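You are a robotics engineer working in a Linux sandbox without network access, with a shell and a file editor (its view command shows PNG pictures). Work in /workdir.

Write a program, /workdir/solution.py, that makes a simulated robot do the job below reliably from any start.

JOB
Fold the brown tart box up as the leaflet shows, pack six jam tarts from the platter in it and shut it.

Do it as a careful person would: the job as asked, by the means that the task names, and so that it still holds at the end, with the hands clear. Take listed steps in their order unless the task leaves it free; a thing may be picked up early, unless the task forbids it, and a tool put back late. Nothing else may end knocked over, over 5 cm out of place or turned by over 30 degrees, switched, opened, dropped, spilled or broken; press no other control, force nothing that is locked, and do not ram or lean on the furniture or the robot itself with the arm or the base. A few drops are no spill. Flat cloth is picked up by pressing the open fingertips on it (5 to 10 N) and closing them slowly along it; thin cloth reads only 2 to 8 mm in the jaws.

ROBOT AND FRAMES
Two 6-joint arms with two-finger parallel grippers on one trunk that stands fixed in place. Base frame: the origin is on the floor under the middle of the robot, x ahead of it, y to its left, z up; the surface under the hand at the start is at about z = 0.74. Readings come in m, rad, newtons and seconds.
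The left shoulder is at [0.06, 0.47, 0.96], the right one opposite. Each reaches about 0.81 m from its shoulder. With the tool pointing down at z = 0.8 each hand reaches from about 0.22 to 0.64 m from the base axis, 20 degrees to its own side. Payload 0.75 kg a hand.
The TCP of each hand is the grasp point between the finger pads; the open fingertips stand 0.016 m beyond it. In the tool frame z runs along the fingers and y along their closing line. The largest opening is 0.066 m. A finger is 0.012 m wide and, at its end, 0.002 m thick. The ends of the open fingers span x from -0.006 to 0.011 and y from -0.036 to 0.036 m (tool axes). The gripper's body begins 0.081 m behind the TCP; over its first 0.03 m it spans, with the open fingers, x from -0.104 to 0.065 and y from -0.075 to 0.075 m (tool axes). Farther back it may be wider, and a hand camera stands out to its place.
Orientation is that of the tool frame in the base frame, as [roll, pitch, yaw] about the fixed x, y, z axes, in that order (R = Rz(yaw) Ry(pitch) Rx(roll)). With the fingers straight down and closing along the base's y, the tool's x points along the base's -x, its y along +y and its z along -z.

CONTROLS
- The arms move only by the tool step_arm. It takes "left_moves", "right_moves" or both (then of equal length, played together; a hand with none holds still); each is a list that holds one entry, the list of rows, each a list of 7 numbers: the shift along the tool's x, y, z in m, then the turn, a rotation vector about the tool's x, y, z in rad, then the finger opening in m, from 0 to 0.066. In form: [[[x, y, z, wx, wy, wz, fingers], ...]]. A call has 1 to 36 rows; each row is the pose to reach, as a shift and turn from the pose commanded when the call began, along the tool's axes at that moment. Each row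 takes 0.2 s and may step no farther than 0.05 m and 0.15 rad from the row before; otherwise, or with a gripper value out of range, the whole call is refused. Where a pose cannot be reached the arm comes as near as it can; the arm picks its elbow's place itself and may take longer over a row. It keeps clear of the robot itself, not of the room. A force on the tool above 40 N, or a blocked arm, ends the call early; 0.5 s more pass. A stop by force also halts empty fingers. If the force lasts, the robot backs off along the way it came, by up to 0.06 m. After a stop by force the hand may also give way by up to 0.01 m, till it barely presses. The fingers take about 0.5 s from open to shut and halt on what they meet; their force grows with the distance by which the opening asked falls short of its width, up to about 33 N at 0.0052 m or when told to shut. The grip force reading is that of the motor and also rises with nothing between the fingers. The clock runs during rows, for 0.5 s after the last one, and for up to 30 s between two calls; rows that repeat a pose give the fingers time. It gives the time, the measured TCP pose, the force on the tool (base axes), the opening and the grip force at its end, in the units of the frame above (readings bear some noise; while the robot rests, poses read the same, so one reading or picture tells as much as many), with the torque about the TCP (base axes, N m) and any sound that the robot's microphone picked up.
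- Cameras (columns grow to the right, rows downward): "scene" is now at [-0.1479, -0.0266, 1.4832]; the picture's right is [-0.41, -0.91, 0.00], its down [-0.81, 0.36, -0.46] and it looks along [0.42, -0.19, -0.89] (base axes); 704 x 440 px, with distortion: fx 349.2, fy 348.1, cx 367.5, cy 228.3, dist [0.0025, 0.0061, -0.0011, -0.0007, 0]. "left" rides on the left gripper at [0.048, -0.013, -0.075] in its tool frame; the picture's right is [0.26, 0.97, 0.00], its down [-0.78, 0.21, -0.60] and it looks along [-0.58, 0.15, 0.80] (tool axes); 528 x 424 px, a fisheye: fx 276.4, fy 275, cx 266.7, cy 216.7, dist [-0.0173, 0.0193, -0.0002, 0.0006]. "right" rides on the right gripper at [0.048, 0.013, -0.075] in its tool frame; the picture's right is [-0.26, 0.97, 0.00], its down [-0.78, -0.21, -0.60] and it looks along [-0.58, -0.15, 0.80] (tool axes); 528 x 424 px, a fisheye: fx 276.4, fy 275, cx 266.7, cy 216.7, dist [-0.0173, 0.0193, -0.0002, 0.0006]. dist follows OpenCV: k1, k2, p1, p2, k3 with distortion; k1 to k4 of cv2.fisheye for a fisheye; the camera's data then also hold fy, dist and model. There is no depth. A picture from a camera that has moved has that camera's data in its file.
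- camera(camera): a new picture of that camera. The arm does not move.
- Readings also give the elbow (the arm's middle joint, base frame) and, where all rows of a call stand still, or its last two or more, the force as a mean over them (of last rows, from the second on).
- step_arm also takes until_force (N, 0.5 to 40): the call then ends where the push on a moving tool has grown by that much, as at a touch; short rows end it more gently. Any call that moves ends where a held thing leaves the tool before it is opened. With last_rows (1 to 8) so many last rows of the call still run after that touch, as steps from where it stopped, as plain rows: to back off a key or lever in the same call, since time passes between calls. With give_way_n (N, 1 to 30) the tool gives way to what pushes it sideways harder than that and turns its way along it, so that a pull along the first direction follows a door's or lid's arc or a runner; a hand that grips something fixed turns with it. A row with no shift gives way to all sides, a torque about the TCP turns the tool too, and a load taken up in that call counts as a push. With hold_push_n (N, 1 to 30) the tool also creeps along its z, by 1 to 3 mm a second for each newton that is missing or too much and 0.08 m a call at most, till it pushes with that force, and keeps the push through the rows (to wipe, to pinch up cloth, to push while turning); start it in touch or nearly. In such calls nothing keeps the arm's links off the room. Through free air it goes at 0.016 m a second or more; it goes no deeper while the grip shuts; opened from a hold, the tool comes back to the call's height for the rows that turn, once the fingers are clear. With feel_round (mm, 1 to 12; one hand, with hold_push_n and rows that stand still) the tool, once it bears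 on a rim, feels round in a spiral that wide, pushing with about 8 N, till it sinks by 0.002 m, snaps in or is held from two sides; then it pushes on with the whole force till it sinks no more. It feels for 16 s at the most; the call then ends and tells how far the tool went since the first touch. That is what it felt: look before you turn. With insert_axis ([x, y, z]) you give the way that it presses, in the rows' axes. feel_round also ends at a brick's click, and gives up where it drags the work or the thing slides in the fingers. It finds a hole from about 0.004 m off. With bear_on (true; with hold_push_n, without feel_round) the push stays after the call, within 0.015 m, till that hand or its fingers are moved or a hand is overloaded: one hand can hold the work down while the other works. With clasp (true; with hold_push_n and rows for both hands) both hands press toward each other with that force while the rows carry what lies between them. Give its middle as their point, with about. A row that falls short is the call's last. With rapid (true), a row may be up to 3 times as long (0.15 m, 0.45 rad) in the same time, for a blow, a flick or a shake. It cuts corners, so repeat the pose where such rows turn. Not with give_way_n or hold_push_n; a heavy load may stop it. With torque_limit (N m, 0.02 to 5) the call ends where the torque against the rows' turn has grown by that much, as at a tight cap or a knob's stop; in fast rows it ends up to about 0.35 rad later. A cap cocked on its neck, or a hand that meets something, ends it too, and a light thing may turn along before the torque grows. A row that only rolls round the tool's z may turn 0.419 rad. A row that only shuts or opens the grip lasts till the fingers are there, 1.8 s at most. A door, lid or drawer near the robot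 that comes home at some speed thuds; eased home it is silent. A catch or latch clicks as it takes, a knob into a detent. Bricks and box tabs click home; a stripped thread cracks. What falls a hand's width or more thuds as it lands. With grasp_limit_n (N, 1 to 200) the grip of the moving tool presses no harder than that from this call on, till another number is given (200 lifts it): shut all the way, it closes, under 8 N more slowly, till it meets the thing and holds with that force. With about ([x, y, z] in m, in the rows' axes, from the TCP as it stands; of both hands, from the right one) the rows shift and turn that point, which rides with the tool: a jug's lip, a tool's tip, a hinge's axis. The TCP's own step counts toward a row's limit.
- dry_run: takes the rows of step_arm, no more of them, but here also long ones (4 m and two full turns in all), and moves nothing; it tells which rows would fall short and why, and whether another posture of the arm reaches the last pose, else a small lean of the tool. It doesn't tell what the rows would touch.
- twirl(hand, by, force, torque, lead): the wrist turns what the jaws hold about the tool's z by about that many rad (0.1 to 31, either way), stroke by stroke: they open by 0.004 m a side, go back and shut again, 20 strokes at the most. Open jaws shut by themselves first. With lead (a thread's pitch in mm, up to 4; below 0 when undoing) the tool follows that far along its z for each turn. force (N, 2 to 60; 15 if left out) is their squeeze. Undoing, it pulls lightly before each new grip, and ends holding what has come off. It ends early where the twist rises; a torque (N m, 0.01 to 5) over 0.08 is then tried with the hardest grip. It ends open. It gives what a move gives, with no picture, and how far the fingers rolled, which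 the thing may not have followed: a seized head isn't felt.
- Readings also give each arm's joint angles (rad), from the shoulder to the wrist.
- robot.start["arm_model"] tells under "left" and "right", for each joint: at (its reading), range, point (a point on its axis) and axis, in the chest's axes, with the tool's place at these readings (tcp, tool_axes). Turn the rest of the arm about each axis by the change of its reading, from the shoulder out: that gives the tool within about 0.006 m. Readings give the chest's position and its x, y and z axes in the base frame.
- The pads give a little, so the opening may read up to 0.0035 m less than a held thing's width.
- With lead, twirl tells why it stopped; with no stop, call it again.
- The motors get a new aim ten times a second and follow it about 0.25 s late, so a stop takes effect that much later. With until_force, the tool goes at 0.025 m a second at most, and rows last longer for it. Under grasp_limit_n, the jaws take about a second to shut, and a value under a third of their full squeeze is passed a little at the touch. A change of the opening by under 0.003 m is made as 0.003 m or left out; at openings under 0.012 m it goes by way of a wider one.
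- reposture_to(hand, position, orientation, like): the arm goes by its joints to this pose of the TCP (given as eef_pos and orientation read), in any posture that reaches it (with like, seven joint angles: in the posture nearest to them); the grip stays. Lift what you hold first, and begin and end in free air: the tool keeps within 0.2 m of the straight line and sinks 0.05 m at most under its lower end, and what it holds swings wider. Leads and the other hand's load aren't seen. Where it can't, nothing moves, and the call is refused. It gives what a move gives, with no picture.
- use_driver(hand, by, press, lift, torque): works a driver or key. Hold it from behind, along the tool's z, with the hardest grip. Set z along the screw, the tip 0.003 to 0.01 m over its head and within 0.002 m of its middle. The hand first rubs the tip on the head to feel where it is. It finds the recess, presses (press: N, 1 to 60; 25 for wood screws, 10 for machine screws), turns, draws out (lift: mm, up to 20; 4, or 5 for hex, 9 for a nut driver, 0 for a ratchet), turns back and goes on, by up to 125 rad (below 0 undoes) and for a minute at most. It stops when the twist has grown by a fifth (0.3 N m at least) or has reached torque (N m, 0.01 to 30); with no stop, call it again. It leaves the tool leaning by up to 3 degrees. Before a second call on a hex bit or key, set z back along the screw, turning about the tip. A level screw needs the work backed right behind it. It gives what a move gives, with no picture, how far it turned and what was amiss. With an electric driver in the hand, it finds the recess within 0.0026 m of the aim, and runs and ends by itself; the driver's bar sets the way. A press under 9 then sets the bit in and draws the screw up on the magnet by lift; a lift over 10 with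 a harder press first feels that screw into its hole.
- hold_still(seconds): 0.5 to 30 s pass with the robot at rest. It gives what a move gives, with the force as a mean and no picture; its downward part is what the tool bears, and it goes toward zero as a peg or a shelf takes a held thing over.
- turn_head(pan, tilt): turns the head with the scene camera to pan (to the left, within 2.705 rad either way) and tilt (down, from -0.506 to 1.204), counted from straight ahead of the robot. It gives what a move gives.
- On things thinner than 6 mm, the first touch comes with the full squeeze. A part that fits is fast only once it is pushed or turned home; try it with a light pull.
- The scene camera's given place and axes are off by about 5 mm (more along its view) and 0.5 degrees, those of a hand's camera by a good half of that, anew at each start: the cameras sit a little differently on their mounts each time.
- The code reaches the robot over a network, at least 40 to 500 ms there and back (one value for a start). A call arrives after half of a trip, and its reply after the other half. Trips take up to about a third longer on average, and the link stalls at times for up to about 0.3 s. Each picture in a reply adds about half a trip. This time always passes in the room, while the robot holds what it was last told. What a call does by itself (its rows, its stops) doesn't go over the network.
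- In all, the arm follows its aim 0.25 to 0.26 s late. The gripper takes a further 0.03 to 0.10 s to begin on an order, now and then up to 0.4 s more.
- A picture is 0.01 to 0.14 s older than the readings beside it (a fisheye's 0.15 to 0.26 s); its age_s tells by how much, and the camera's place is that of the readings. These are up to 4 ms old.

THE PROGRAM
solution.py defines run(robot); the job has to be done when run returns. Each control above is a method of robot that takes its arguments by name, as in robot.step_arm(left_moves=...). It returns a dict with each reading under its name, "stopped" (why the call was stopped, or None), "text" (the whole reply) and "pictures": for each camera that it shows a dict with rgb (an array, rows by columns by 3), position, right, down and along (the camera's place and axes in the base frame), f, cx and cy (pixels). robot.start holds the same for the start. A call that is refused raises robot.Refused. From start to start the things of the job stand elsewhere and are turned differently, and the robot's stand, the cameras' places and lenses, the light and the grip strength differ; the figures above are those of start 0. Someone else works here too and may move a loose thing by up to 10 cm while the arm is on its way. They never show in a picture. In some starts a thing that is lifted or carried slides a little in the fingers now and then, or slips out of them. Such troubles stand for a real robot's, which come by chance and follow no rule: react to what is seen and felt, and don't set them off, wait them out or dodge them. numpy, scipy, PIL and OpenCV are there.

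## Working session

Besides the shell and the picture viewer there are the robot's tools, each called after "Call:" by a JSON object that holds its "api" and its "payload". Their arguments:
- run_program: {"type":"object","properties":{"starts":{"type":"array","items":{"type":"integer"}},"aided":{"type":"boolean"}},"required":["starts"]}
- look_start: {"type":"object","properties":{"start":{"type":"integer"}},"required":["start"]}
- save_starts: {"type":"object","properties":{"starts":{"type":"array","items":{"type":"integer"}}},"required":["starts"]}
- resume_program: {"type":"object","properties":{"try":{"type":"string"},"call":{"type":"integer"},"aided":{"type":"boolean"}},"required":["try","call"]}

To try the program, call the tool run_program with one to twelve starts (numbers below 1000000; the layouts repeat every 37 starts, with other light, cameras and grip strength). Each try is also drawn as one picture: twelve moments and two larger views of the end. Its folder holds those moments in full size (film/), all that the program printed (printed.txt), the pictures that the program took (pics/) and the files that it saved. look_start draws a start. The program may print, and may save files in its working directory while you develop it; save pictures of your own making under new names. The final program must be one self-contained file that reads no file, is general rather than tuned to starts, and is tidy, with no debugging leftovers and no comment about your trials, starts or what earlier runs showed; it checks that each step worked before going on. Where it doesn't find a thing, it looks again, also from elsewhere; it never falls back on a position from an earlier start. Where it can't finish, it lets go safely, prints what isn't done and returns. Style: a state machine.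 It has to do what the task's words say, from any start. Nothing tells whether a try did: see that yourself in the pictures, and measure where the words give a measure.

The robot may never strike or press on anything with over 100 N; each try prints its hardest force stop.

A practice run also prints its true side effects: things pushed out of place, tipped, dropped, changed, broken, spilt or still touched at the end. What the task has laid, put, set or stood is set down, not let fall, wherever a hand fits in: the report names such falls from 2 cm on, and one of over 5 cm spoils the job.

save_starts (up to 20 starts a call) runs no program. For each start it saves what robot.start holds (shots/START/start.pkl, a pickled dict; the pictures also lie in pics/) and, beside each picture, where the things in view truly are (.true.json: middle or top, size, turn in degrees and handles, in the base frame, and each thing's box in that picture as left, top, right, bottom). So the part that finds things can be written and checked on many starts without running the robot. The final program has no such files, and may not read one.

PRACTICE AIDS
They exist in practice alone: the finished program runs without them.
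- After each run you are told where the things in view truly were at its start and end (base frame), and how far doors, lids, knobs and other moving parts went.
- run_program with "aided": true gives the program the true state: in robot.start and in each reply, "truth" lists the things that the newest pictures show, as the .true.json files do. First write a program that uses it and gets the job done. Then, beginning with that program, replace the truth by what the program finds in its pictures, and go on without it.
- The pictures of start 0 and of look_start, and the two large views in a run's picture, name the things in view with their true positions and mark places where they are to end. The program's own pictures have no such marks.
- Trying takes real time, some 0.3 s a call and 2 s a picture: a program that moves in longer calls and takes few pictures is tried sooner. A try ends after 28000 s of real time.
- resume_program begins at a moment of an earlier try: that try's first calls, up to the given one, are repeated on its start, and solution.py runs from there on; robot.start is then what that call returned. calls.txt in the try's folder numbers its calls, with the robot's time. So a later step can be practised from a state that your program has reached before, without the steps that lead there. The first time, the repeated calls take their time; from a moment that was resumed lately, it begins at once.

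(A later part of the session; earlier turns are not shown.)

```bash
cd /workdir; cat src/f_motion.py src/g_room.py src/h_holds.py
```

```text
# ---------------------------------------------------------------- moving the arms

OPEN = 0.066
TIP = 0.016                                 # the fingertips beyond the TCP
SAG = np.array([0, 0.145, 0.13, 0.65, 0.5, 0]) * DEG            # per N m of weight
GIVE = np.array([0.6, 0.145, 0.13, 0.65, 0.5, 2.5]) * DEG       # per N m of load
PLAY = np.array([0.3, 0.22, 0.28, 0.13, 0.12, 0.28]) * DEG      # half the dead band of friction
PLAY_BY_LOAD = np.array([0, 0.065, 0.05, 0, 0, 0]) * DEG
MOST_ROWS = 36


class Trouble(Exception):
    """A step didn't work."""


class Slip(Trouble):
    """Fingertips slid off what they pressed on."""


def follow(hand, q, poses):
    """The joints for poses in a row, from a posture on; None where one is out of reach."""
    result = []
    for position, axes in poses:
        q = inverse(hand, position, axes, q)
        if joint_margin(q) < 0:
            return None
        result.append(q)
    return result


def line(start, end, step=0.03, turn=0.1):
    """Poses along a straight line between two poses, without the first."""
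    (p0, r0), (p1, r1) = start, end
    spin = rotvec(r0.T @ r1)
    count = max(1, int(np.ceil(max(np.linalg.norm(p1 - p0) / step, np.linalg.norm(spin) / turn) - 1e-6)))
    return [(p0 + (p1 - p0) * k / count, r0 @ rot(spin * k / count)) for k in range(1, count + 1)]


def swing(hand, start, end):
    """Joints along a straight line between two postures, without the first."""
    poses = [forward(hand, start + (end - start) * t) for t in np.linspace(0, 1, 13)]
    pace = max(max(np.linalg.norm(b[0] - a[0]) / 0.042, np.linalg.norm(rotvec(a[1].T @ b[1])) / 0.13)
               for a, b in zip(poses, poses[1:]))
    count = max(1, int(np.ceil(max(12 * pace, abs(end - start).max() / 0.2))))
    return [start + (end - start) * k / count for k in range(1, count + 1)]


class Arm:
    """What is known of one arm: readings, the pose it aims at, and the command that gets it there."""

    def __init__(self, hand, estimate, reply):
        self.hand, self.estimate = hand, estimate
        self.read(reply)
        self.grip = OPEN
        self.slack = np.zeros(6)        # where the joints stand in their dead bands
        self.bias = np.zeros(6)         # what the model of sag and friction misses here
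        self.aim = self.joints.copy()
        self.command = self.joints - SAG * gravity_torque(hand, self.joints)

    def read(self, reply):
        hand = self.hand
        self.tool_reading = (np.array(reply[hand + "_eef_pos"]),
                             Rotation.from_euler("xyz", reply[hand + "_orientation"]).as_matrix())
        rough = np.delete(reply[hand + "_joint angles"], 2)
        fine = inverse(hand, *self.tool_reading, rough)
        self.joints = fine if abs(fine - rough).max() < 0.005 else rough
        self.force = np.array(reply.get(hand + "_mean force", reply[hand + "_ft_force"]))
        self.torque = np.array(reply[hand + "_torque"])
        self.width = reply[hand + "_grip_width"]
        self.squeeze = reply[hand + "_gripper_force"]

    @property
    def true_joints(self):
        return self.estimate.true_joints(self.hand, self.joints)

    @property
    def pose(self):
        """Where the TCP truly is."""
        return forward(self.hand, self.true_joints)

    @property
    def aimed_joints(self):
        return self.estimate.true_joints(self.hand, self.aim)

    @property
    def aimed_pose(self):
        return forward(self.hand, self.aimed_joints)

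    def restart(self):
        """After a stop the robot takes the place it has got to as its command."""
        self.aim, self.slack = self.joints.copy(), np.zeros(6)
        self.command = self.joints - SAG * gravity_torque(self.hand, self.joints) + self.bias

    def commands(self, path):
        """Commands, with sag and friction made up for, for a list of (true joints, opening, push)."""
        result, last = [], self.command
        for q, grip, push in path:
            aim = self.estimate.reading_for(self.hand, q)
            load = gravity_torque(self.hand, aim)
            band = PLAY + PLAY_BY_LOAD * abs(load)
            if np.isscalar(push) and push:
                self.slack *= 0.7
            else:
                self.slack = np.clip(self.slack + 8 * (aim - self.aim), -band, band)
            self.bias *= np.exp(-abs(aim - self.aim).max() / 0.8)
            self.aim, self.grip = aim, self.grip if grip is None else float(np.clip(grip, 0, OPEN))
            tcp, tool, points, joint_axes = chain(self.hand, q)
            effort = cross(joint_axes, tcp + TIP * tool[:, 2] - points) @ (-push * EZ if np.isscalar(push) else push)
            command = aim - SAG * load + GIVE * effort + self.slack + self.bias
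            (p0, r0), (p1, r1) = forward(self.hand, last), forward(self.hand, command)
            count = int(max(np.linalg.norm(p1 - p0) / 0.046, np.linalg.norm(rotvec(r0.T @ r1)) / 0.14)) + 1
            result += [(last + (command - last) * k / count, self.grip) for k in range(1, count + 1)]
            last = command
        return result

    def correct(self):
        """Learns from how far the joints are off their aims; only for an arm that touches nothing."""
        error = self.aim - self.joints
        band = PLAY + PLAY_BY_LOAD * abs(gravity_torque(self.hand, self.aim))
        off = abs(error) > np.array([0.05, 0.05, 0.07, 0.15, 0.12, 0.25]) * DEG
        onward = self.slack * np.sign(error) > 0.8 * band
        self.bias = np.clip(self.bias + off * error * np.where(onward, 1.0, 0.5), -1.5 * DEG, 1.5 * DEG)
        self.slack = np.where(off, np.sign(error) * band, self.slack)

    def rows(self, commands):
        position, axes = forward(self.hand, self.command)
        result = []
        for q, grip in commands:
            p, r = forward(self.hand, q)
            result.append([*map(float, axes.T @ (p - position)), *map(float, rotvec(axes.T @ r)), grip])
        self.command = commands[-1][0]
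        return [result]


class Rig:
    """The robot: both arms, the cameras and the estimate that they feed."""

    def __init__(self, robot):
        self.robot = robot
        self.estimate = Estimate()
        self.arms = {hand: Arm(hand, self.estimate, robot.start) for hand in HANDS}
        self.heard = ""
        self.stops = 0
        table, card = bench_palette(Picture("scene", robot.start["pictures"]["scene"]))
        tables = {camera: bench_palette(Picture(camera, data))[0] for camera, data in robot.start["pictures"].items()}
        self.palettes = {camera: (own, own + card - table) for camera, own in tables.items()}

    def take(self, reply):
        for arm in self.arms.values():
            arm.read(reply)
        self.heard += reply["text"]
        return reply

    def play(self, paths, rest=0, **options):
        """Plays paths of one or both hands together.  Returns why the robot stopped, if it did."""
        paths = {hand: self.arms[hand].commands(path + path[-1:] * rest) for hand, path in paths.items()}
        length = max(len(path) for path in paths.values())
        paths = {hand: path + path[-1:] * (length - len(path)) for hand, path in paths.items()}
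        first = 0
        while first < length:
            count = self.rows_that_fit(paths, first, length)
            moves = {hand + "_moves": self.arms[hand].rows(path[first:first + count])
                     for hand, path in paths.items()}
            reply = self.take(self.robot.step_arm(**moves, **options))
            if reply["stopped"] or "out of reach" in reply["text"]:
                self.stops += 1
                for hand in HANDS if reply["stopped"] else paths:
                    self.arms[hand].restart()
                return reply["stopped"] or "out of reach"
            first += count
        return None

    @staticmethod
    def rows_that_fit(paths, first, length):
        count = min(MOST_ROWS, length - first)
        for hand, path in paths.items():
            start = forward(hand, path[first][0])[1]
            for k in range(count):
                if np.linalg.norm(rotvec(start.T @ forward(hand, path[first + k][0])[1])) > 2.5:
                    count = k
                    break
        return count

    def settle(self, hand, within=0.8 * MM, tries=4):
        """Brings a free hand to its aim."""
        arm = self.arms[hand]
        for _ in range(tries):
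            if np.linalg.norm(arm.pose[0] - arm.aimed_pose[0]) < within:
                return
            arm.correct()
            if self.play({hand: [(arm.aimed_joints, None, 0)]}, rest=1):
                return

    def reposture(self, hand, q):
        """Goes to a posture by the joints, which also makes the command known exactly."""
        arm = self.arms[hand]
        arm.bias[:] = 0
        command = arm.commands([(q, None, 0)])[-1][0]
        position, axes = forward(hand, command)
        self.take(self.robot.reposture_to(
            hand=hand, position=position.tolist(), like=np.insert(command, 2, 0).tolist(),
            orientation=Rotation.from_matrix(axes).as_euler("xyz").tolist()))
        arm.command = command

    def picture(self, camera):
        data = self.robot.camera(camera=camera)["pictures"][camera]
        if camera == "scene":
            picture = Picture(camera, data)
        else:
            arm = self.arms[camera]
            picture = Picture(camera, data, arm.joints, arm.tool_reading)
        picture.sort_colours(self.palettes[camera])
        self.estimate.place_camera(picture)
        return picture

    def turn_head(self, toward):
        """Turns the scene camera to a spot on the table."""
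        pan = float(np.arctan2(toward[1], toward[0] + 0.15))
        tilt = float(np.arctan2(0.74, np.hypot(toward[1], toward[0] + 0.15)))
        self.take(self.robot.turn_head(pan=pan, tilt=min(tilt, 1.2)))

# ---------------------------------------------------------------- keeping clear

def lattice(low, high, spacing=25):
    """Points (m) over the faces of a block that is given in mm."""
    ticks = [np.linspace(a, b, int(abs(b - a) / spacing) + 2) for a, b in zip(low, high)]
    points = np.array(list(itertools.product(*ticks)))
    return points[((points == low) | (points == high)).any(1)] * MM


HAND_BODY = np.vstack([lattice((-21, -76, -99), (28, 76, -76)), lattice((-40, -28, -135), (10, 28, -99), 40),
                       lattice((-115, -22, -135), (-62, 22, -95)), lattice((42, -23, -92), (63, 23, -71), 50),
                       lattice((-25, -30, -215), (25, 30, -160), 60)])
FINGER = np.array([(x0 + (x1 - x0) * t, y0 + (y1 - y0) * t, 16.2 - 68.2 * t) for t in (0, 0.15, 0.3, 0.5, 0.75, 1)
                   for x0, x1 in ((-1, -29), (9.3, 26)) for y0, y1 in ((0, 4), (3, 26))]) * MM
TIP_CENTRE = np.array([4.15, 0, 16.2]) * MM
LINK_RADIUS = 0.035


def hand_points(position, axes, width):
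    finger = FINGER + [0, width / 2, 0]
    return position + np.vstack([finger, finger * [1, -1, 1], HAND_BODY]) @ axes.T


def arm_points(hand, q, width):
    """Points over the hand and along the links, and how thick the arm is at each."""
    position, axes, joints, _ = chain(hand, q)
    links = np.vstack([np.linspace(joints[1], joints[2], 5)[2:], np.linspace(joints[2], joints[3], 8)])
    points = np.vstack([hand_points(position, axes, width), links])
    return points, LINK_RADIUS * (np.arange(len(points)) >= len(points) - len(links))


class Block:
    """An obstacle."""

    def __init__(self, centre, axes, half):
        self.centre, self.axes, self.half = np.asarray(centre, float), axes, np.asarray(half, float)

    def distance(self, points):
        beyond = abs((points - self.centre) @ self.axes) - self.half
        return np.linalg.norm(np.maximum(beyond, 0), axis=-1) + np.minimum(beyond.max(-1), 0)


class Tart:
    """A tart that stands at a spot, as an obstacle."""

    def __init__(self, spot):
        self.spot = spot

    def distance(self, points):
        offset = points - self.spot - TART_HEIGHT / 2 * EZ
        beyond = np.stack([np.hypot(offset[..., 0], offset[..., 1]) - TART_RADIUS,
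                           abs(offset[..., 2]) - TART_HEIGHT / 2], -1)
        return np.linalg.norm(np.maximum(beyond, 0), axis=-1) + np.minimum(beyond.max(-1), 0)


TABLE = Block((0, 0, TABLE_Z - 0.5), np.eye(3), (2, 2, 0.5))
SHOULDER_PLATE = Block((-0.115, 0, 0.832), np.eye(3), (0.3, 0.65, 0.013))


def box_blocks(poses):
    blocks = []
    for name, (r, t) in poses.items():
        low, high = PANELS[name].outline.min(0), PANELS[name].outline.max(0)
        blocks.append(Block(t + r @ [*(low + high) / 2, 0], r, [*(high - low) / 2, HALF_CARD]))
    return blocks


def box_points(poses):
    """Points along the edges of the box's panels."""
    return np.vstack([EDGE_POINT[EDGE_PANEL == i][::3] @ poses[name][0].T + poses[name][1]
                      for i, name in enumerate(NAMES)])


def clearance(hand, postures, width, blocks, other=None):
    """For each posture, how near the arm comes to the blocks and to the points of the other arm."""
    arms = [arm_points(hand, q, w) for q, w in zip(postures, np.broadcast_to(width, len(postures)))]
    points, thick = np.array([a[0] for a in arms]), arms[0][1]
    gaps = np.min([block.distance(points) for block in blocks], axis=0)
    if other is not None:
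        apart, nearest = cKDTree(other[0]).query(points)
        gaps = np.minimum(gaps, apart - other[1][nearest] - 0.012)
    return (gaps - thick).min(1)


def wrist_postures(q):
    """A posture and the one with the wrist flipped that has the same pose."""
    return [q, np.r_[q[:3], wrap(q[3] + np.pi), -q[4], wrap(q[5] + np.pi)]]


def find_route(hand, start, goal, width, blocks, other):
    """A free way between two postures: direct, or drawn back or raised at the ends, or by way of a rest pose."""
    def lead_outs(q):
        position, axes = forward(hand, q)
        ways = [[]]
        for shift in (-0.05 * axes[:, 2], 0.07 * EZ, 0.07 * EZ - 0.05 * axes[:, 2], 0.16 * EZ,
                      0.14 * EZ - 0.08 * unit((position - shoulder(hand)) * [1, 1, 0])):
            way = follow(hand, q, line((position, axes), (position + shift, axes), 0.04))
            if way is not None and abs(np.diff([q] + way, axis=0)).max() < 0.5:
                ways.append(way)
        return ways

    ends = clearance(hand, [start, goal], width, blocks, other)
    high = [inverse(hand, np.array([x, SIDE[hand] * y, 1.06]), DOWN) for x, y in ((0.33, 0.4), (0.3, 0.2))]
    routes = []
    for out, back, via in itertools.product(lead_outs(start), lead_outs(goal), [None] + high):
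        a, b = ([start] + out)[-1], ([goal] + back)[-1]
        stops = [a, b] if via is None else [a, np.r_[via[:3], (a[3] + b[3]) / 2, via[4], (a[5] + b[5]) / 2], b]
        length = len(out) + len(back) + 9 * abs(np.diff(stops, axis=0)).max(1).sum()
        routes.append((length, out, stops, ([goal] + back)[-2::-1] if back else []))
    for _, out, stops, back in sorted(routes, key=lambda route: route[0]):
        route = out + [q for a, b in zip(stops, stops[1:]) for q in swing(hand, a, b)] + back
        steps = np.arange(len(route))
        needed = np.minimum(0.03, np.minimum(ends[0] + 0.004 * steps, ends[1] + 0.004 * steps[::-1]) - 0.002)
        if (clearance(hand, route, width, blocks, other) > needed).all():
            return route
    raise Trouble(f"the {hand} hand finds no free way")
# ---------------------------------------------------------------- holds
# A hold is a place of the hand in the box's frame: in mm and degrees, with z counted from the table.

PIN = 32            # the push that pins the card to the table; friction in the joints takes about 12 N of it
FIRM = 200          # the hardest grip
REACH = 0.597       # from the shoulder to the wrist
BASE = table_frame((0, 0, 0))


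def sind(angle):
    return np.sin(angle * DEG)


def cosd(angle):
    return np.cos(angle * DEG)


def heading(angle):
    return np.array([cosd(angle), sind(angle)])


def steps(start, end, size):
    """Even steps from one value to another, without the first."""
    return np.linspace(start, end, max(1, int(np.ceil(abs(end - start) / size - 1e-9))) + 1)[1:]


def blend(start, end, count):
    """Even steps from one row of values to another, both included."""
    return np.linspace(np.array(start, float), np.array(end, float), count + 1)


class Hold:
    def __init__(self, point, along, closing, width, finger=0, grip=None, push=0):
        """`point` is the end of the pad ahead (1) or behind (-1) along `closing`, or the middle (0).

        `grip` is the opening asked for, if not `width`; `push` is a force, or just its downward part."""
        self.axes = tool_axes(np.asarray(along, float), np.asarray(closing, float))
        self.middle = np.asarray(point, float) - finger * width / 2 * self.axes[:, 1]
        self.width = width
        self.grip = width if grip is None else grip
        self.push = push

    def pose(self, frame, turned):
        axes = frame[1] @ self.axes * [turned, turned, 1]
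        return frame[0] + frame[1] @ self.middle * MM - axes @ TIP_CENTRE, axes

    def but(self, **changes):
        hold = copy.copy(self)
        vars(hold).update(changes)
        return hold

    def moved(self, shift):
        return self.but(middle=self.middle + shift)

    def drawn_back(self, distance):
        return self.moved(-distance * self.axes[:, 2]).but(push=0)

    def opened(self, width):
        return self.but(width=width, grip=width, push=0)

    def swung(self, pivot, axis, angle):
        turn = rot(axis * angle * DEG)
        return self.but(axes=turn @ self.axes, middle=pivot + turn @ (self.middle - pivot))


class Seam:
    """The upright plane across a crease that lies on the table: u runs outward from the crease."""

    def __init__(self, x, y, out, length=0.0):
        self.origin, self.out, self.length = np.array([x, y, 0.0]), np.asarray(out, float), length

    def point(self, u, z):
        return self.origin + u * self.out + z * EZ

    def toward(self, angle):
        return cosd(angle) * self.out + sind(angle) * EZ

    def hold(self, u, z, lean, width, **options):
        """The inner fingertip at (u, z), with the hand leaning inward."""
        return Hold(self.point(u, z), self.toward(lean - 90), self.toward(lean), width, -1, **options)

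    def on_flap(self, angle, radius, crease=None, **options):
        """The fingers shut on the faces of the flap, with their ends at a radius from the crease."""
        crease = self.point(0, 1.5) if crease is None else crease
        return Hold(crease + radius * self.toward(angle), -self.toward(angle), self.toward(angle - 90), 3,
                    grip=0, **options)


def on_panel(name, angles, point, along, **options):
    """The fingers shut on the faces of a panel; the point and their direction are given as it lies flat."""
    r, t = panel_poses((np.zeros(3), np.eye(3)), angles)[name]
    return Hold(r @ point + t / MM, r @ along, r @ EZ, 3, grip=0, **options)


def leaning(out, side):
    """Axes for fingers that close along y, with the wrist leaning out over the front and toward the near side."""
    turn = rot(-out * DEG * EX)
    return -(cosd(side) * turn @ EZ - sind(side) * EX), turn @ EY


class Reach:
    """The holds that outline a piece of work for one hand, and the ways round that the hand may take."""

    def __init__(self, hand, holds, ways=(1, -1)):
        self.hand, self.holds, self.ways = hand, holds, ways

    def posture(self, frame, blocks, other=None, near=None, spare=0.0, gap=0.004):
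        """The way round and the posture in which the hand gets through best: (score, turned, joints) or None."""
        hand, best = self.hand, None
        for turned in self.ways:
            corners = [hold.pose(frame, turned) for hold in self.holds]
            if max(np.linalg.norm(p - WRIST_TO_TCP * r[:, 2] - shoulder(hand)) for p, r in corners) > REACH - spare:
                continue
            poses, widths = corners[:1], [self.holds[0].width * MM]
            for a, b, hold in zip(corners, corners[1:], self.holds[1:]):
                poses += line(a, b, 0.06, 0.18)
                widths += [hold.width * MM] * (len(poses) - len(widths))
            for q in wrist_postures(inverse(hand, *poses[0])):
                path = follow(hand, q, poses)
                if path is None or (np.array(path)[:, 4] * np.sign(q[4])).min() < 0.18 + 4 * spare:
                    continue
                slack, room = min(map(joint_margin, path)), clearance(hand, path, widths, blocks, other).min()
                if slack > 0.02 + 4 * spare and room > gap + spare:
                    score = min(slack, 0.3) + 10 * min(room, 0.035) - 0.1 * abs(np.array(path)[:, 3]).max()
                    score -= 0 if near is None else 0.04 * abs(q - near).max()
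                    if best is None or score > best[0]:
                        best = (score, turned, q)
        return best


class Work:
    """One hand at one piece of work."""

    def __init__(self, scene, reach, frame=None, blocks=None):
        self.scene, self.rig, self.hand = scene, scene.rig, reach.hand
        self.arm = self.rig.arms[self.hand]
        self.frame = scene.frame if frame is None else frame
        blocks = scene.obstacles if blocks is None else blocks
        other = scene.other_arm(self.hand)
        best = (reach.posture(self.frame, blocks, other, self.arm.aimed_joints)
                or reach.posture(self.frame, blocks, other, self.arm.aimed_joints, gap=-0.004))
        if best is None:
            raise Trouble(f"the {self.hand} hand can't work there")
        _, self.turned, self.posture = best
        self.last = reach.holds[0]

    @property
    def width(self):
        return self.arm.width / MM

    def fingertip(self, finger=0):
        """Where the end of a pad truly is."""
        position, axes = self.arm.pose
        tip = position + axes @ (TIP_CENTRE + finger * self.turned * self.arm.width / 2 * EY)
        return (tip - self.frame[0]) @ self.frame[1] / MM

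    def approach(self, hold, look=True):
        """Travels to a hold in free air, and looks at the box from there."""
        goal = inverse(self.hand, *hold.pose(self.frame, self.turned), self.posture)
        self.scene.travel(self.hand, goal, hold.grip * MM)
        self.last = hold
        if look:
            self.look()

    def look(self, spread=2 * MM):
        self.scene.look(self.hand, spread)
        frame = self.scene.frame
        if np.linalg.norm(frame[0] - self.frame[0]) + 0.2 * np.linalg.norm(frame[1][0] - self.frame[1][0]) > 0.04:
            raise Trouble("the box isn't where it was")
        self.frame = frame

    def path(self, holds, step):
        poses, extras, last = [], [], self.arm.aimed_pose
        for hold in holds:
            poses += line(last, hold.pose(self.frame, self.turned), step, 0.12)
            push = hold.push if np.isscalar(hold.push) else self.frame[1] @ hold.push
            extras += [(hold.grip * MM, push)] * (len(poses) - len(extras))
            last = poses[-1]
        joints = follow(self.hand, self.arm.aimed_joints, poses)
        if joints is None:
            raise Trouble(f"the {self.hand} hand can't reach its work")
        return [(q, *extra) for q, extra in zip(joints, extras)]

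    def do(self, holds, squeeze=FIRM, rest=1, step=0.025):
        """Goes through the holds.  Returns False if it stopped because a held thing left the fingers."""
        stopped = self.rig.play({self.hand: self.path(holds, step)}, rest, grasp_limit_n=squeeze)
        self.last = holds[-1]
        if stopped and "left the tool" not in stopped:
            raise Trouble(f"the {self.hand} hand was stopped ({stopped})")
        return not stopped

    def carry(self, holds, squeeze=FIRM, rest=1, step=0.025):
        """Goes through holds in which the fingers have to keep what they hold."""
        if not self.do(holds, squeeze, rest, step):
            raise Trouble(f"the {self.hand} hand lost its hold")

    def arrive(self, hold):
        """Goes to a hold that touches nothing, exactly."""
        self.do([hold])
        self.rig.settle(self.hand)

    def take_card(self, hold):
        """Shuts the fingers on a panel that stands between them."""
        self.do([hold.but(push=0)] * 4)
        if not 0.8 < self.width < 6:
            raise Trouble(f"the {self.hand} hand missed the card")

    def let_go(self, width=24, distance=70):
        hold = self.last.opened(width)
        ease = [self.last.but(push=self.last.push / 2), self.last.but(push=0)] if np.any(self.last.push) else []
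        self.do(ease + [hold] * 3 + [hold.drawn_back(distance)], rest=2)

    def lift_off(self, distance=80):
        """Takes the push off fingertips that press on something, and draws them back."""
        self.do([self.last.but(push=self.last.push / 2), self.last.moved(4 * EZ).but(push=0),
                 self.last.moved(4 * EZ).drawn_back(distance)], rest=2)
```

```bash
cd /workdir; cat src/i_scene.py src/j_placing.py src/k_tray.py
```

```text
# ---------------------------------------------------------------- what stands on the table

PARK = {hand: inverse(hand, np.array([0.30, 0.47 * SIDE[hand], 1.07]), DOWN) for hand in HANDS}
GAZES = ((0.42, -0.14), (0.42, -0.4), (0.42, 0.12))         # spots on the bench that the head turns to


class Scene:
    """The box, the things around it, and the ways between them."""

    def __init__(self, robot):
        self.rig = Rig(robot)
        self.estimate = self.rig.estimate
        self.platter = self.leaflet = None
        self.tarts = []
        self.stage = self.target = None         # the stage of the work, and the place chosen for the box in it
        self.steady = None      # the left hand's work while it holds the box down, and the count of stops before it

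    @property
    def frame(self):
        return table_frame(self.estimate.place)

    @property
    def angles(self):
        return self.estimate.angles

    @property
    def things(self):
        return [thing for thing in (self.platter, self.leaflet) if thing] + [Tart(spot) for spot in self.tarts]

    @property
    def obstacles(self):
        return [SHOULDER_PLATE] + self.things

    def in_box_frame(self, point):
        origin, axes = self.frame
        return (point - origin) @ axes / MM

    def other_arm(self, hand):
        arm = self.rig.arms[OTHER[hand]]
        return arm_points(arm.hand, arm.true_joints, arm.width)

    def travel(self, hand, goal, grip=None):
        arm = self.rig.arms[hand]
        blocks = self.obstacles + [TABLE] + box_blocks(self.estimate.poses())
        route = find_route(hand, arm.aimed_joints, goal, max(arm.width, grip or 0), blocks, self.other_arm(hand))
        stopped = self.rig.play({hand: [(q, grip, 0) for q in route]}, rest=2, grasp_limit_n=FIRM)
        if stopped:
            raise Trouble(f"the {hand} hand was stopped on its way ({stopped})")

    def park(self, *hands):
        if "left" in hands:
            self.let_box_go()
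        for hand in hands:
            if abs(self.rig.arms[hand].aimed_joints - PARK[hand]).max() > 0.2:
                self.travel(hand, PARK[hand], OPEN)

    def let_box_go(self):
        if self.steady:
            (work, _), self.steady = self.steady, None
            work.lift_off(90)

    def withdraw(self):
        """Lets go of everything and draws both hands back, whatever they were doing."""
        self.steady = None
        for hand in HANDS[::-1]:
            arm = self.rig.arms[hand]
            position, axes = arm.pose
            if position[2] > TABLE_Z + 0.14 and arm.squeeze < 2:
                continue
            arm.restart()
            grip = min(OPEN, arm.width + 0.018)
            path = [(arm.aimed_joints, grip, 0)] * 3
            for shift in (0.02 * EZ - 0.07 * axes[:, 2], -0.07 * axes[:, 2], 0.06 * EZ, 0.02 * EZ):
                way = follow(hand, arm.aimed_joints, line((position, axes), (position + shift, axes), 0.015))
                if way:
                    path += [(q, grip, 0) for q in way]
                    break
            for _ in range(2):
                if not self.rig.play({hand: path}, rest=2, grasp_limit_n=FIRM):
                    break

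    def see_things(self, picture):
        """Places the platter, its tarts and the leaflet, as far as a picture shows them plainly."""
        score, centre, yaw = find_platter(picture)
        if score > 0.55:
            self.platter = Block((*centre, TABLE_Z), rot_z(yaw), (*PLATTER_HALF, PLATTER_HEIGHT))
            spots = find_tarts(picture, centre - 0.17, centre + 0.17, TABLE_Z + PLATTER_HEIGHT)
            self.tarts = [spot for spot in spots if self.platter.distance(spot) < 0.005][:6]
        score, foot, yaw = find_leaflet(picture)
        if score > 0.25:
            axes, (width, height) = leaflet_axes(yaw), LEAFLET_SIZE
            self.leaflet = Block((*foot, TABLE_Z) + axes @ (0.045, 0, height / 2), axes,
                                 (0.05, width / 2 + 0.005, height / 2 + 0.005))

    def look(self, hand=None, spread=2 * MM):
        """Brings the box's place and folds up to date; it may have been pushed by about `spread`."""
        self.estimate.loosen_box(spread)
        pictures = [self.rig.picture(camera) for camera in ("scene", hand) if camera]
        fit = self.match(pictures)
        for gaze in GAZES:
            if fit:
                break
            self.withdraw()
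            self.park(*HANDS)
            self.rig.turn_head(gaze)
            fit = self.match([self.rig.picture("scene")])
            self.rig.turn_head(GAZES[0])
            if fit and hand:
                raise Trouble("the box was out of sight")
        if not fit:
            raise Trouble("the box can't be found")
        return fit

    def match(self, pictures):
        """Fits the box where it is expected, or else where the scene picture shows it; None if neither does."""
        estimate = self.estimate
        near = Fit(estimate, pictures)
        if len(pictures) > 1 and near.agreement()[1] < 0.5:
            near.undo()
            near = Fit(estimate, pictures[:1])
        if near.agreement()[0] > 0.75:
            return near
        found_near = estimate.x, estimate.cov
        near.undo()
        estimate.put_box(search_box(estimate, pictures[0]), 5 * MM)
        far = Fit(estimate, pictures)
        if far.agreement()[0] > max(0.6, np.nan_to_num(near.agreement()[0]) + 0.1):
            return far
        if near.agreement()[0] > 0.5:
            estimate.x, estimate.cov = found_near
            return near
        near.undo()
        return None
# ---------------------------------------------------------------- putting the box where the hands reach it

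NEAREST_X, RIGHTMOST_Y = 0.265, -0.72       # the box is kept within these, well on the bench


def apart(a, b):
    """How far two places of the box are from each other, a turn counted at the distance of its corners."""
    return np.linalg.norm((np.asarray(a) - b) * [1, 1, 0.2], axis=-1)


class Stage:
    """Pieces of work that share a place of the box, and the place where the arms do them best."""

    def __init__(self, place, reaches):
        self.place, self.reaches = np.array([place[0], place[1], place[2] * DEG]), reaches

    def choose(self, scene, reaches):
        """The nearest place to the best one that the box can be dragged to and that suits some work."""
        shifts = np.arange(-0.12, 0.121, 0.015)
        places = self.place + list(itertools.product(shifts, shifts, np.arange(-40, 41, 5) * DEG))
        places = places[np.argsort(apart(places, self.place))]
        flat, start = box_points(panel_poses(BASE, scene.angles)) - BASE[0], scene.estimate.place

        def outline(place):
            return table_frame(place)[0] + flat @ rot_z(place[2]).T

        def room(place):
            return min(thing.distance(outline(place)).min() for thing in scene.things)

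        on_the_way = min(room(start), 0.008) - 0.002
        for spare in (0.012, 0.004):
            order = list(range(len(reaches(scene.frame))))
            for place in places[apart(places, self.place) < 0.13]:
                low, frame = outline(place).min(0), table_frame(place)
                if low[0] < NEAREST_X or low[1] < RIGHTMOST_Y or room(place) < 0.006 + spare:
                    continue
                work = reaches(frame)
                failed = next((k for k in order if not work[k].posture(frame, scene.obstacles, spare=spare)), None)
                if failed is not None:
                    order.insert(0, order.pop(order.index(failed)))
                elif all(room(start + (place - start) * t) > on_the_way for t in (0.2, 0.4, 0.6, 0.8)):
                    return place
        return None

    def make_room(self, scene, reaches):
        """Sees to it that the box stands where the next piece of work can be done."""
        def suits():
            return all(reach.posture(scene.frame, scene.obstacles) for reach in reaches(scene.frame))

        if scene.stage is not self:
            scene.stage, scene.target = self, self.choose(scene, self.reaches)
        for attempt in range(4):
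            if suits() and (scene.target is None or attempt > 1 or apart(scene.estimate.place, scene.target) < 0.03):
                return
            if attempt or scene.target is None:
                scene.target = self.choose(scene, reaches if scene.target is None or attempt > 1 else self.reaches)
            if scene.target is None:
                break
            drag(scene, scene.target)
        if not suits():
            raise Trouble("there is no room to work on the box")


def drag(scene, target):
    """Slides the box to a place under the right hand's open fingertips."""
    def slide(y, closing):
        shift = scene.in_box_frame(table_frame(target)[0])
        turn = wrap(target[2] - scene.estimate.place[2]) / DEG
        pin = Hold((0, y, 3.5), -EZ, closing, 60, push=PIN)
        count = int(max(np.linalg.norm(shift) / 15, abs(turn) / 3.5)) + 2
        return [pin.swung(np.zeros(3), EZ, turn * t).moved(shift * t) for t in np.linspace(0, 1, count)]

    def reach(holds):
        return Reach("right", [holds[0].drawn_back(80), holds[0], holds[-1], holds[-1].drawn_back(80)])

    scene.park("left")
    pins = itertools.product((0, -55, -240) if scene.angles["back"] < 5 else (0, -55), (EX, EY))
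    pin = next((pin for pin in pins if reach(slide(*pin)).posture(scene.frame, scene.obstacles, spare=0.004)), None)
    if pin is None:
        raise Trouble("the box can't be reached to move it")
    work = Work(scene, reach(slide(*pin)))
    work.approach(slide(*pin)[0].drawn_back(80))
    holds = slide(*pin)
    way = holds[-1].middle - holds[0].middle
    push = 7 * way / max(np.linalg.norm(way), 10) - 21 * EZ
    work.do([holds[0].drawn_back(10), holds[0].drawn_back(1), holds[0]]
            + [hold.but(push=push) for hold in holds + holds[-1:]], rest=0)
    work.lift_off(100)
    scene.estimate.put_box(target, 10 * MM)
    scene.look("right")


# ---------------------------------------------------------------- learning the arms' errors

# Views of the flat blank: the hand camera's place, what it looks at, and its turn.
VIEWS = {"right": (((-100, 80, 200), (0, 60, 0), 35), ((80, 0, 170), (0, 40, 0), -35),
                   ((-50, -250, 200), (0, -200, 0), 75), ((0, -190, 130), (0, -90, 0), 0)),
         "left": (((0, 280, 240), (0, 80, 0), 0), ((-60, 220, 200), (0, 100, 0), 40),
                  ((-70, 270, 170), (0, 100, 0), -30), ((-110, 210, 130), (-20, 110, 0), 90))}


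def view_hold(hand, eye, target, turn):
    """The hold from which a hand's camera has a target just beyond the fingertips."""
    sight = tool_axes(np.array([-0.2, 0.15 * SIDE[hand], 0.9]), EY)
    axes = tool_axes(np.subtract(target, eye), rot_z(turn * DEG) @ EY) @ sight.T
    return Hold(eye + axes @ (-44, 13 * SIDE[hand], 91), axes[:, 2], axes[:, 1], 66)


def calibrate(scene, hand, views):
    """Looks at the box from several postures, which tells how the arm and its camera are off."""
    used = 0
    for view in views:
        reach = Reach(hand, [view_hold(hand, *view)], ways=(1,))
        if not reach.posture(scene.frame, scene.obstacles, gap=0.025):
            continue
        Work(scene, reach).approach(reach.holds[0], look=False)
        pictures = [scene.rig.picture("scene"), scene.rig.picture(hand)]
        scene.estimate.fit_fingers(pictures[1], scene.rig.arms[hand].width)
        fit = Fit(scene.estimate, pictures)
        if fit.agreement()[1] > 0.7:
            used += 1
        else:
            fit.undo()
            scene.look()
    return used
# ---------------------------------------------------------------- the side walls and their ears

SIDES = {1: "far", -1: "near"}


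def ear_name(s, end):
    return f"{SIDES[s]} {'front' if end > 0 else 'back'} ear"


def pinch_seam(s, kind):
    """Where a flat flap is pinched up: the back ear, the side wall by that ear's edge, or by its own edge."""
    return {"ear": (Seam(s * 114, -EAR_Y, -EY, 51.4), 8), "lever": (Seam(s * SIDE_X, -106, s * EX, 41.6), 12),
            "wall": (Seam(s * SIDE_X, -70, s * EX, 43.5), 12)}[kind]


def pinch_reach(s, kind):
    seam, inset = pinch_seam(s, kind)
    return Reach("right", [seam.hold(-inset, z, lean, min(66, seam.length + inset + 5))
                           for z, lean in ((70, 0), (3.5, -3), (3.5, 20), (3.5, 40))])


def pinch_up(scene, s, kind):
    """One fingertip pins the card inside a crease; the other pad takes the flap's edge and rolls it up."""
    (seam, inset), fold = pinch_seam(s, kind), ear_name(s, -1) if kind == "ear" else SIDES[s] + " side"
    squeeze, most = (5 if kind == "ear" else 10), (40 if kind == "wall" else 38)

    def pinned(lean, width, grip=None, push=PIN, z=3.5):
        return seam.hold(-inset, z, lean, min(66, width), grip=grip, push=push)

    work = Work(scene, pinch_reach(s, kind))
    work.approach(pinned(0, seam.length + inset + 5, push=0, z=70))
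    angle = scene.angles[fold]
    span = inset + seam.length * cosd(angle) + 1.5 * sind(angle)
    lean = -1.8 / (span + 5) / DEG
    work.arrive(pinned(lean, span + 5, push=0, z=7))
    work.do([pinned(lean, span + 5, push=0, z=4)] + [pinned(lean, span + 5)] * 3
            + [pinned(lean, span, span - 8)] * 6, squeeze, rest=0)
    held = work.width
    kept = work.do([pinned(a, held - max(a, 0) * 0.08, held - 11) for a in steps(lean, 24, 3.5)], squeeze, rest=0)
    held, lean = work.width, 24
    if kept:
        kept = work.do([pinned(a, held - (a - 24) * 0.15, held - 12) for a in steps(24, most, 4)], 5)
        held, lean = work.width, most
    if kept:
        inset = (seam.origin - work.fingertip(-1)) @ seam.out
        work.do([pinned(a, held, held - 9) for a in steps(most, most - 20, 6)], 5, rest=0)
        lean = most - 20
    work.do([pinned(lean, held + 3, push=PIN / 2), pinned(lean, held + 6, push=0, z=6),
             pinned(lean, held + 12, push=0, z=15), pinned(lean, held + 12, push=0, z=65)], 5, rest=2)
    scene.estimate.expect(ear_name(s, -1), scene.angles[ear_name(s, -1)], 5)
    scene.estimate.expect(fold, angle + 13, 9)
    scene.look("right", 6 * MM)


def wall_seam(s):
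    return Seam(s * SIDE_X, -EAR_Y, s * EX, 43.5)


def crease_reach(s):
    seam = wall_seam(s)
    return Reach("right", [seam.hold(-3, 70, 0, 52), seam.hold(-3, 5, 0, 52), seam.on_flap(115, 20),
                           seam.on_flap(137, 15)])


def crease_side(scene, s, most=137):
    """Clamps a raised side wall across its ear's hinge and folds it far over, so that it stays up."""
    seam, fold = wall_seam(s), SIDES[s] + " side"
    work = Work(scene, crease_reach(s))
    work.approach(seam.hold(-3, 70, 0, 52))
    angle = scene.angles[fold]
    wide, radius = seam.length * cosd(angle) + 14, max(seam.length * (1 - sind(angle)), 14)
    work.arrive(seam.hold(-3, 5.5, 0, wide))
    work.do([seam.hold(-3 + 1.5 * t, 5.5 + (radius - 5.5) * t * t, 0, wide + (3 - wide) * t,
                       grip=max(0, wide - (3 + wide) * t)) for t in steps(0, 1, 1 / 8)], rest=2)
    if 0.8 < work.width < 7:
        radius = work.fingertip()[2] - 8.5
        work.do([seam.on_flap(a, radius) for a in [*steps(90, most - 6, 5), most - 6, *steps(most - 6, most, 2)]])
        work.do([seam.on_flap(a, radius + 5) for a in steps(most, 82, 6.5)], rest=0)
        scene.estimate.expect(fold, 74, 6)
    else:
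        scene.estimate.expect(fold, angle + 10, 12)
    work.let_go(26, 60)
    scene.estimate.expect(ear_name(s, -1), 10, 8)
    scene.look("right", 8 * MM)


# The sweeping fingertip's way round a corner, inward of the side wall and beyond its end, and the hand's lean.
SWEEP = ((-24, 7, 4), (-17, 16, 4), (-9, 23, 4), (0, 27, 4), (9, 27, 4), (17, 23, 5), (24, 16, 5), (29, 8, 6),
         (32, 0, 7), (34, -7, 8), (35, -13, 9), (35, -18, 10), (34, -22, 11))
SWEEP_BACK = ((33, -10, 9), (31, 4, 7), (29, 18, 6), (27, 30, 5))


def corner_hold(s, end, inward, beyond, lean, z=3.5, push=PIN):
    """One fingertip pins the floor near a corner; the other stands as from a pair of compasses."""
    span = np.array([-s * (inward - 30), end * (beyond + 30), 0.0])
    seam = Seam(s * (SIDE_X - 30), end * (EAR_Y - 30), unit(span))
    return seam.hold(0, z, lean, min(66, np.linalg.norm(span)), push=push)


def sweep_reach(s, end):
    return Reach("right", [corner_hold(s, end, *SWEEP[0], z=80)] + [corner_hold(s, end, *key) for key in SWEEP[::3]])


def sweep_ear(scene, s, end):
    """Sweeps an ear round its hinge into the box."""
    work = Work(scene, sweep_reach(s, end))
    work.approach(corner_hold(s, end, *SWEEP[0], z=80, push=0))
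    work.arrive(corner_hold(s, end, *SWEEP[0], z=8, push=0))
    work.do([corner_hold(s, end, *SWEEP[0], z=4, push=0)]
            + [corner_hold(s, end, *key) for key in SWEEP[:1] + SWEEP + SWEEP[-1:] * 3 + SWEEP_BACK], rest=0)
    work.do([corner_hold(s, end, *SWEEP_BACK[-1], z=z, push=push) for z, push in ((3.5, PIN / 2), (6, 0), (80, 0))],
            rest=2)
    scene.estimate.expect(ear_name(s, end), 64, 12)
    scene.estimate.expect(SIDES[s] + " side", scene.angles[SIDES[s] + " side"], 3)
    scene.look("right", 5 * MM)


def pin_reach(frame):
    """The left fingertips on the flat front wall, leaning toward their shoulder as far as it takes."""
    spot = np.array([0, 125, 3.5])
    way = ((shoulder("left") - frame[0]) @ frame[1] - spot * MM) * [1, 1, 0]
    lean = np.clip(np.arcsin(min((np.linalg.norm(way) - 0.56) / 0.216, 1)) / DEG, 15, 42)
    pin = Hold(spot, -(cosd(lean) * EZ + sind(lean) * unit(way)), cross(way, EZ), 10, push=PIN)
    return Reach("left", [pin.drawn_back(80), pin])


def hold_box_down(scene, reach):
    """Has the left hand press on the box, and keep pressing while the right one works."""
    if scene.steady and scene.steady[1] == scene.rig.stops and scene.steady[0].arm.force[2] > 8:
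        return
    scene.let_box_go()
    if clearance("left", [scene.rig.arms["left"].true_joints], OPEN, [TABLE], scene.other_arm("left"))[0] < 0.05 \
            or not reach.posture(scene.frame, scene.obstacles, scene.other_arm("left"), gap=0.03):
        scene.park("right")
    work, hold = Work(scene, reach), reach.holds[-1]
    work.approach(reach.holds[0])
    work.arrive(hold.moved(7 * EZ).but(push=0))
    work.do([hold.moved(2 * EZ).but(push=0), hold.but(push=hold.push / 2), hold, hold])
    scene.steady = (work, scene.rig.stops)
    if abs(work.fingertip()[2] - hold.middle[2]) > 6:
        raise Trouble("the left hand doesn't bear on the box")


def vee_hold(s, ear, extra=0):
    """The fingers astride a back corner, one on the side wall and one on the ear."""
    side, name = SIDES[s] + " side", ear_name(s, -1)
    poses = panel_poses((np.zeros(3), np.eye(3)), {side: 88, name: ear})
    a, b, apex = (poses[panel][1] / MM + poses[panel][0] @ (s * (SIDE_X + 26), y - EAR_Y, -1.5)
                  for panel, y in ((side, 34), (name, -34), (side, 0)))
    up = poses[side][0] @ (s * EX)
    across = cross(up, unit(b - a))
    return Hold((a + b) / 2 + 10 * across * np.sign(across @ (apex - a)), -up, b - a,
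                min(66, np.linalg.norm(b - a) + extra))


def vee_entry(s, side, ear):
    return vee_hold(s, ear, 6).moved((s * (43.5 * cosd(side) + 7), -8, 0))


def squeeze_reach(s):
    first = vee_entry(s, 74, 66)
    return Reach("right", [first.drawn_back(55), first] + [vee_hold(s, ear) for ear in (66, 120, 165)])


def squeeze_ear(scene, s, most):
    """Squeezes a back ear against its side wall, so that it stays square and the back wall can pass it."""
    side, name = SIDES[s] + " side", ear_name(s, -1)
    work = Work(scene, squeeze_reach(s))
    work.approach(vee_entry(s, scene.angles[side], scene.angles[name]).drawn_back(55))
    ear = scene.angles[name]
    first = vee_entry(s, scene.angles[side], ear)
    work.arrive(first)
    work.do([first.moved(-s * 10 * EX)] + [vee_hold(s, a, -2) for a in steps(ear, 115, 5)]
            + [vee_hold(s, a, np.interp(a, (140, most), (-2, 0))) for a in steps(115, most, 5)], rest=2)
    work.do([vee_hold(s, a) for a in steps(most, 85, 8)] + [first, first.drawn_back(55)], rest=2)
    scene.estimate.expect(name, 87, 8)
    scene.estimate.expect(side, scene.angles[side], 4)
    scene.look("right", 3 * MM)


def tray_reaches(frame):
    return ([pin_reach(frame)] + [reach(s) for s in SIDES for reach in (crease_reach, squeeze_reach)]
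            + [pinch_reach(s, kind) for s in SIDES for kind in ("ear", "lever", "wall")]
            + [sweep_reach(s, end) for s in SIDES for end in (1, -1)])


# ---------------------------------------------------------------- breaking the long creases

def side_hold(s, angle, y, lean, radius, **options):
    """The fingers shut on a side wall from above, the wrist leaning toward the front."""
    return on_panel(SIDES[s] + " side", {SIDES[s] + " side": angle}, (s * (SIDE_X + radius), y, 0),
                    (-s * cosd(lean), -sind(lean), 0), **options)


def tipped_forward(side, angle):
    return side_hold(-1, side, 76, -6, 17, push=16 * min(1, angle / 15)).swung((0, FRONT_Y, 1.5), -EX, angle)


def front_crease_reach():
    first = tipped_forward(74, 0).opened(24)
    return Reach("right", [first.drawn_back(70), first, tipped_forward(74, 31), tipped_forward(74, 62)])


def break_front_crease(scene, most=62):
    """Tips the box over its front crease by the near side wall, so that the front wall stands off the table."""
    work = Work(scene, front_crease_reach())
    work.approach(tipped_forward(scene.angles["near side"], 0).opened(24).drawn_back(70))
    side = scene.angles["near side"]
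    work.do([tipped_forward(side, 0).opened(24)], rest=0)
    work.take_card(tipped_forward(side, 0))
    scene.estimate.expect("front", 22, 9)
    work.carry([tipped_forward(side, a) for a in [*steps(0, most, 5), most, most, *steps(most, 0, 6)]], rest=0)
    work.let_go()
    scene.estimate.expect("near side", side, 3)
    scene.look("right", 8 * MM)


def curl_holds(front, most=118, out=20):
    """From astride the raised front flap: clamping its inner wall, and folding that over with its crease on the table."""
    seam, slant = Seam(-30, FRONT_Y, EY), front + out
    crease, down, up = seam.point(0, 1.5) + 49.8 * seam.toward(front), seam.point(49.8, 1.5), seam.point(46, 14)
    wide, radius = 37.3 * cosd(slant) + 5 * sind(slant) + 9, 39.3 - 37.3 * sind(slant)
    along, closing = -seam.toward(90 - out), seam.toward(-out)
    start = crease + 4 * seam.toward(front) + 3.5 * seam.toward(front + 90)
    end = crease - radius * along - 1.5 * closing
    clamp = [Hold(start + (end - start) * t * t, along, closing, wide + (3 - wide) * t, -1,
                  grip=max(0, wide - (3 + wide) * t)) for t in np.linspace(0, 1, 8)]
    fold = ([seam.on_flap(90 - out + (10 + out) * t, radius, crease + (down - crease) * t, push=12 * t)
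             for t in steps(0, 1, 1 / 6)]
            + [seam.on_flap(a, radius, down, push=12) for a in [100, 100, *steps(100, most, 5), most, most]])
    back = [seam.on_flap(most + (105 - most) * t, radius, down + (up - down) * t * t) for t in steps(0, 1, 1 / 6)]
    return clamp, fold, back


def curl_reach():
    clamp, fold, _ = curl_holds(24)
    return Reach("right", [clamp[0].drawn_back(50), clamp[0], fold[3], fold[-1]])


def curl_inner_wall(scene):
    work = Work(scene, curl_reach())
    work.approach(curl_holds(scene.angles["front"])[0][0].drawn_back(50))
    clamp, fold, back = curl_holds(scene.angles["front"])
    work.arrive(clamp[0])
    work.do(clamp[1:], rest=2)
    scene.estimate.expect("front", 15, 5)
    scene.estimate.expect("inner", 50, 14)
    if 0.8 < work.width < 7:
        work.do(fold + back, rest=0)
    work.let_go(22, 65)
    scene.estimate.expect("top", 1, 2)
    scene.look("right", 8 * MM)


def tipped_back(ear, angle, side=80):
    hold = on_panel("near front ear", {"near side": side, "near front ear": ear}, (-SIDE_X - 18, EAR_Y + 30, 0),
                    (cosd(12), -sind(12), 0), push=np.interp(angle, (68, 82), (0, 16)))
    return hold.swung((0, BACK_Y, 1.5), EX, angle).moved(np.interp(angle, (0, 15, 65, 80), (0, 2, 2, 0)) * EZ)


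def back_crease_reach():
    first = tipped_back(66, 0, 74).opened(24)
    return Reach("right", [first.drawn_back(70), first, tipped_back(66, 46), tipped_back(66, 92)])


def break_back_crease(scene, most=92):
    """Tips the tray up over its back crease by a front ear, so that the lid stands off the table."""
    def first():
        return tipped_back(scene.angles["near front ear"], 0, scene.angles["near side"])

    work = Work(scene, back_crease_reach())
    work.approach(first().opened(24).drawn_back(70))
    ear = scene.angles["near front ear"]
    work.do([first().opened(24)], rest=0)
    work.take_card(first())
    scene.estimate.expect("back", 24, 9)
    work.carry([tipped_back(ear, a) for a in [*steps(0, most, 5), most, most, *steps(most, 0, 6)]])
    work.let_go()
    for fold, angle in (("near front ear", ear), ("near side", scene.angles["near side"]), ("lid", -1)):
        scene.estimate.expect(fold, angle, 4)
    scene.look("right", 8 * MM)
```

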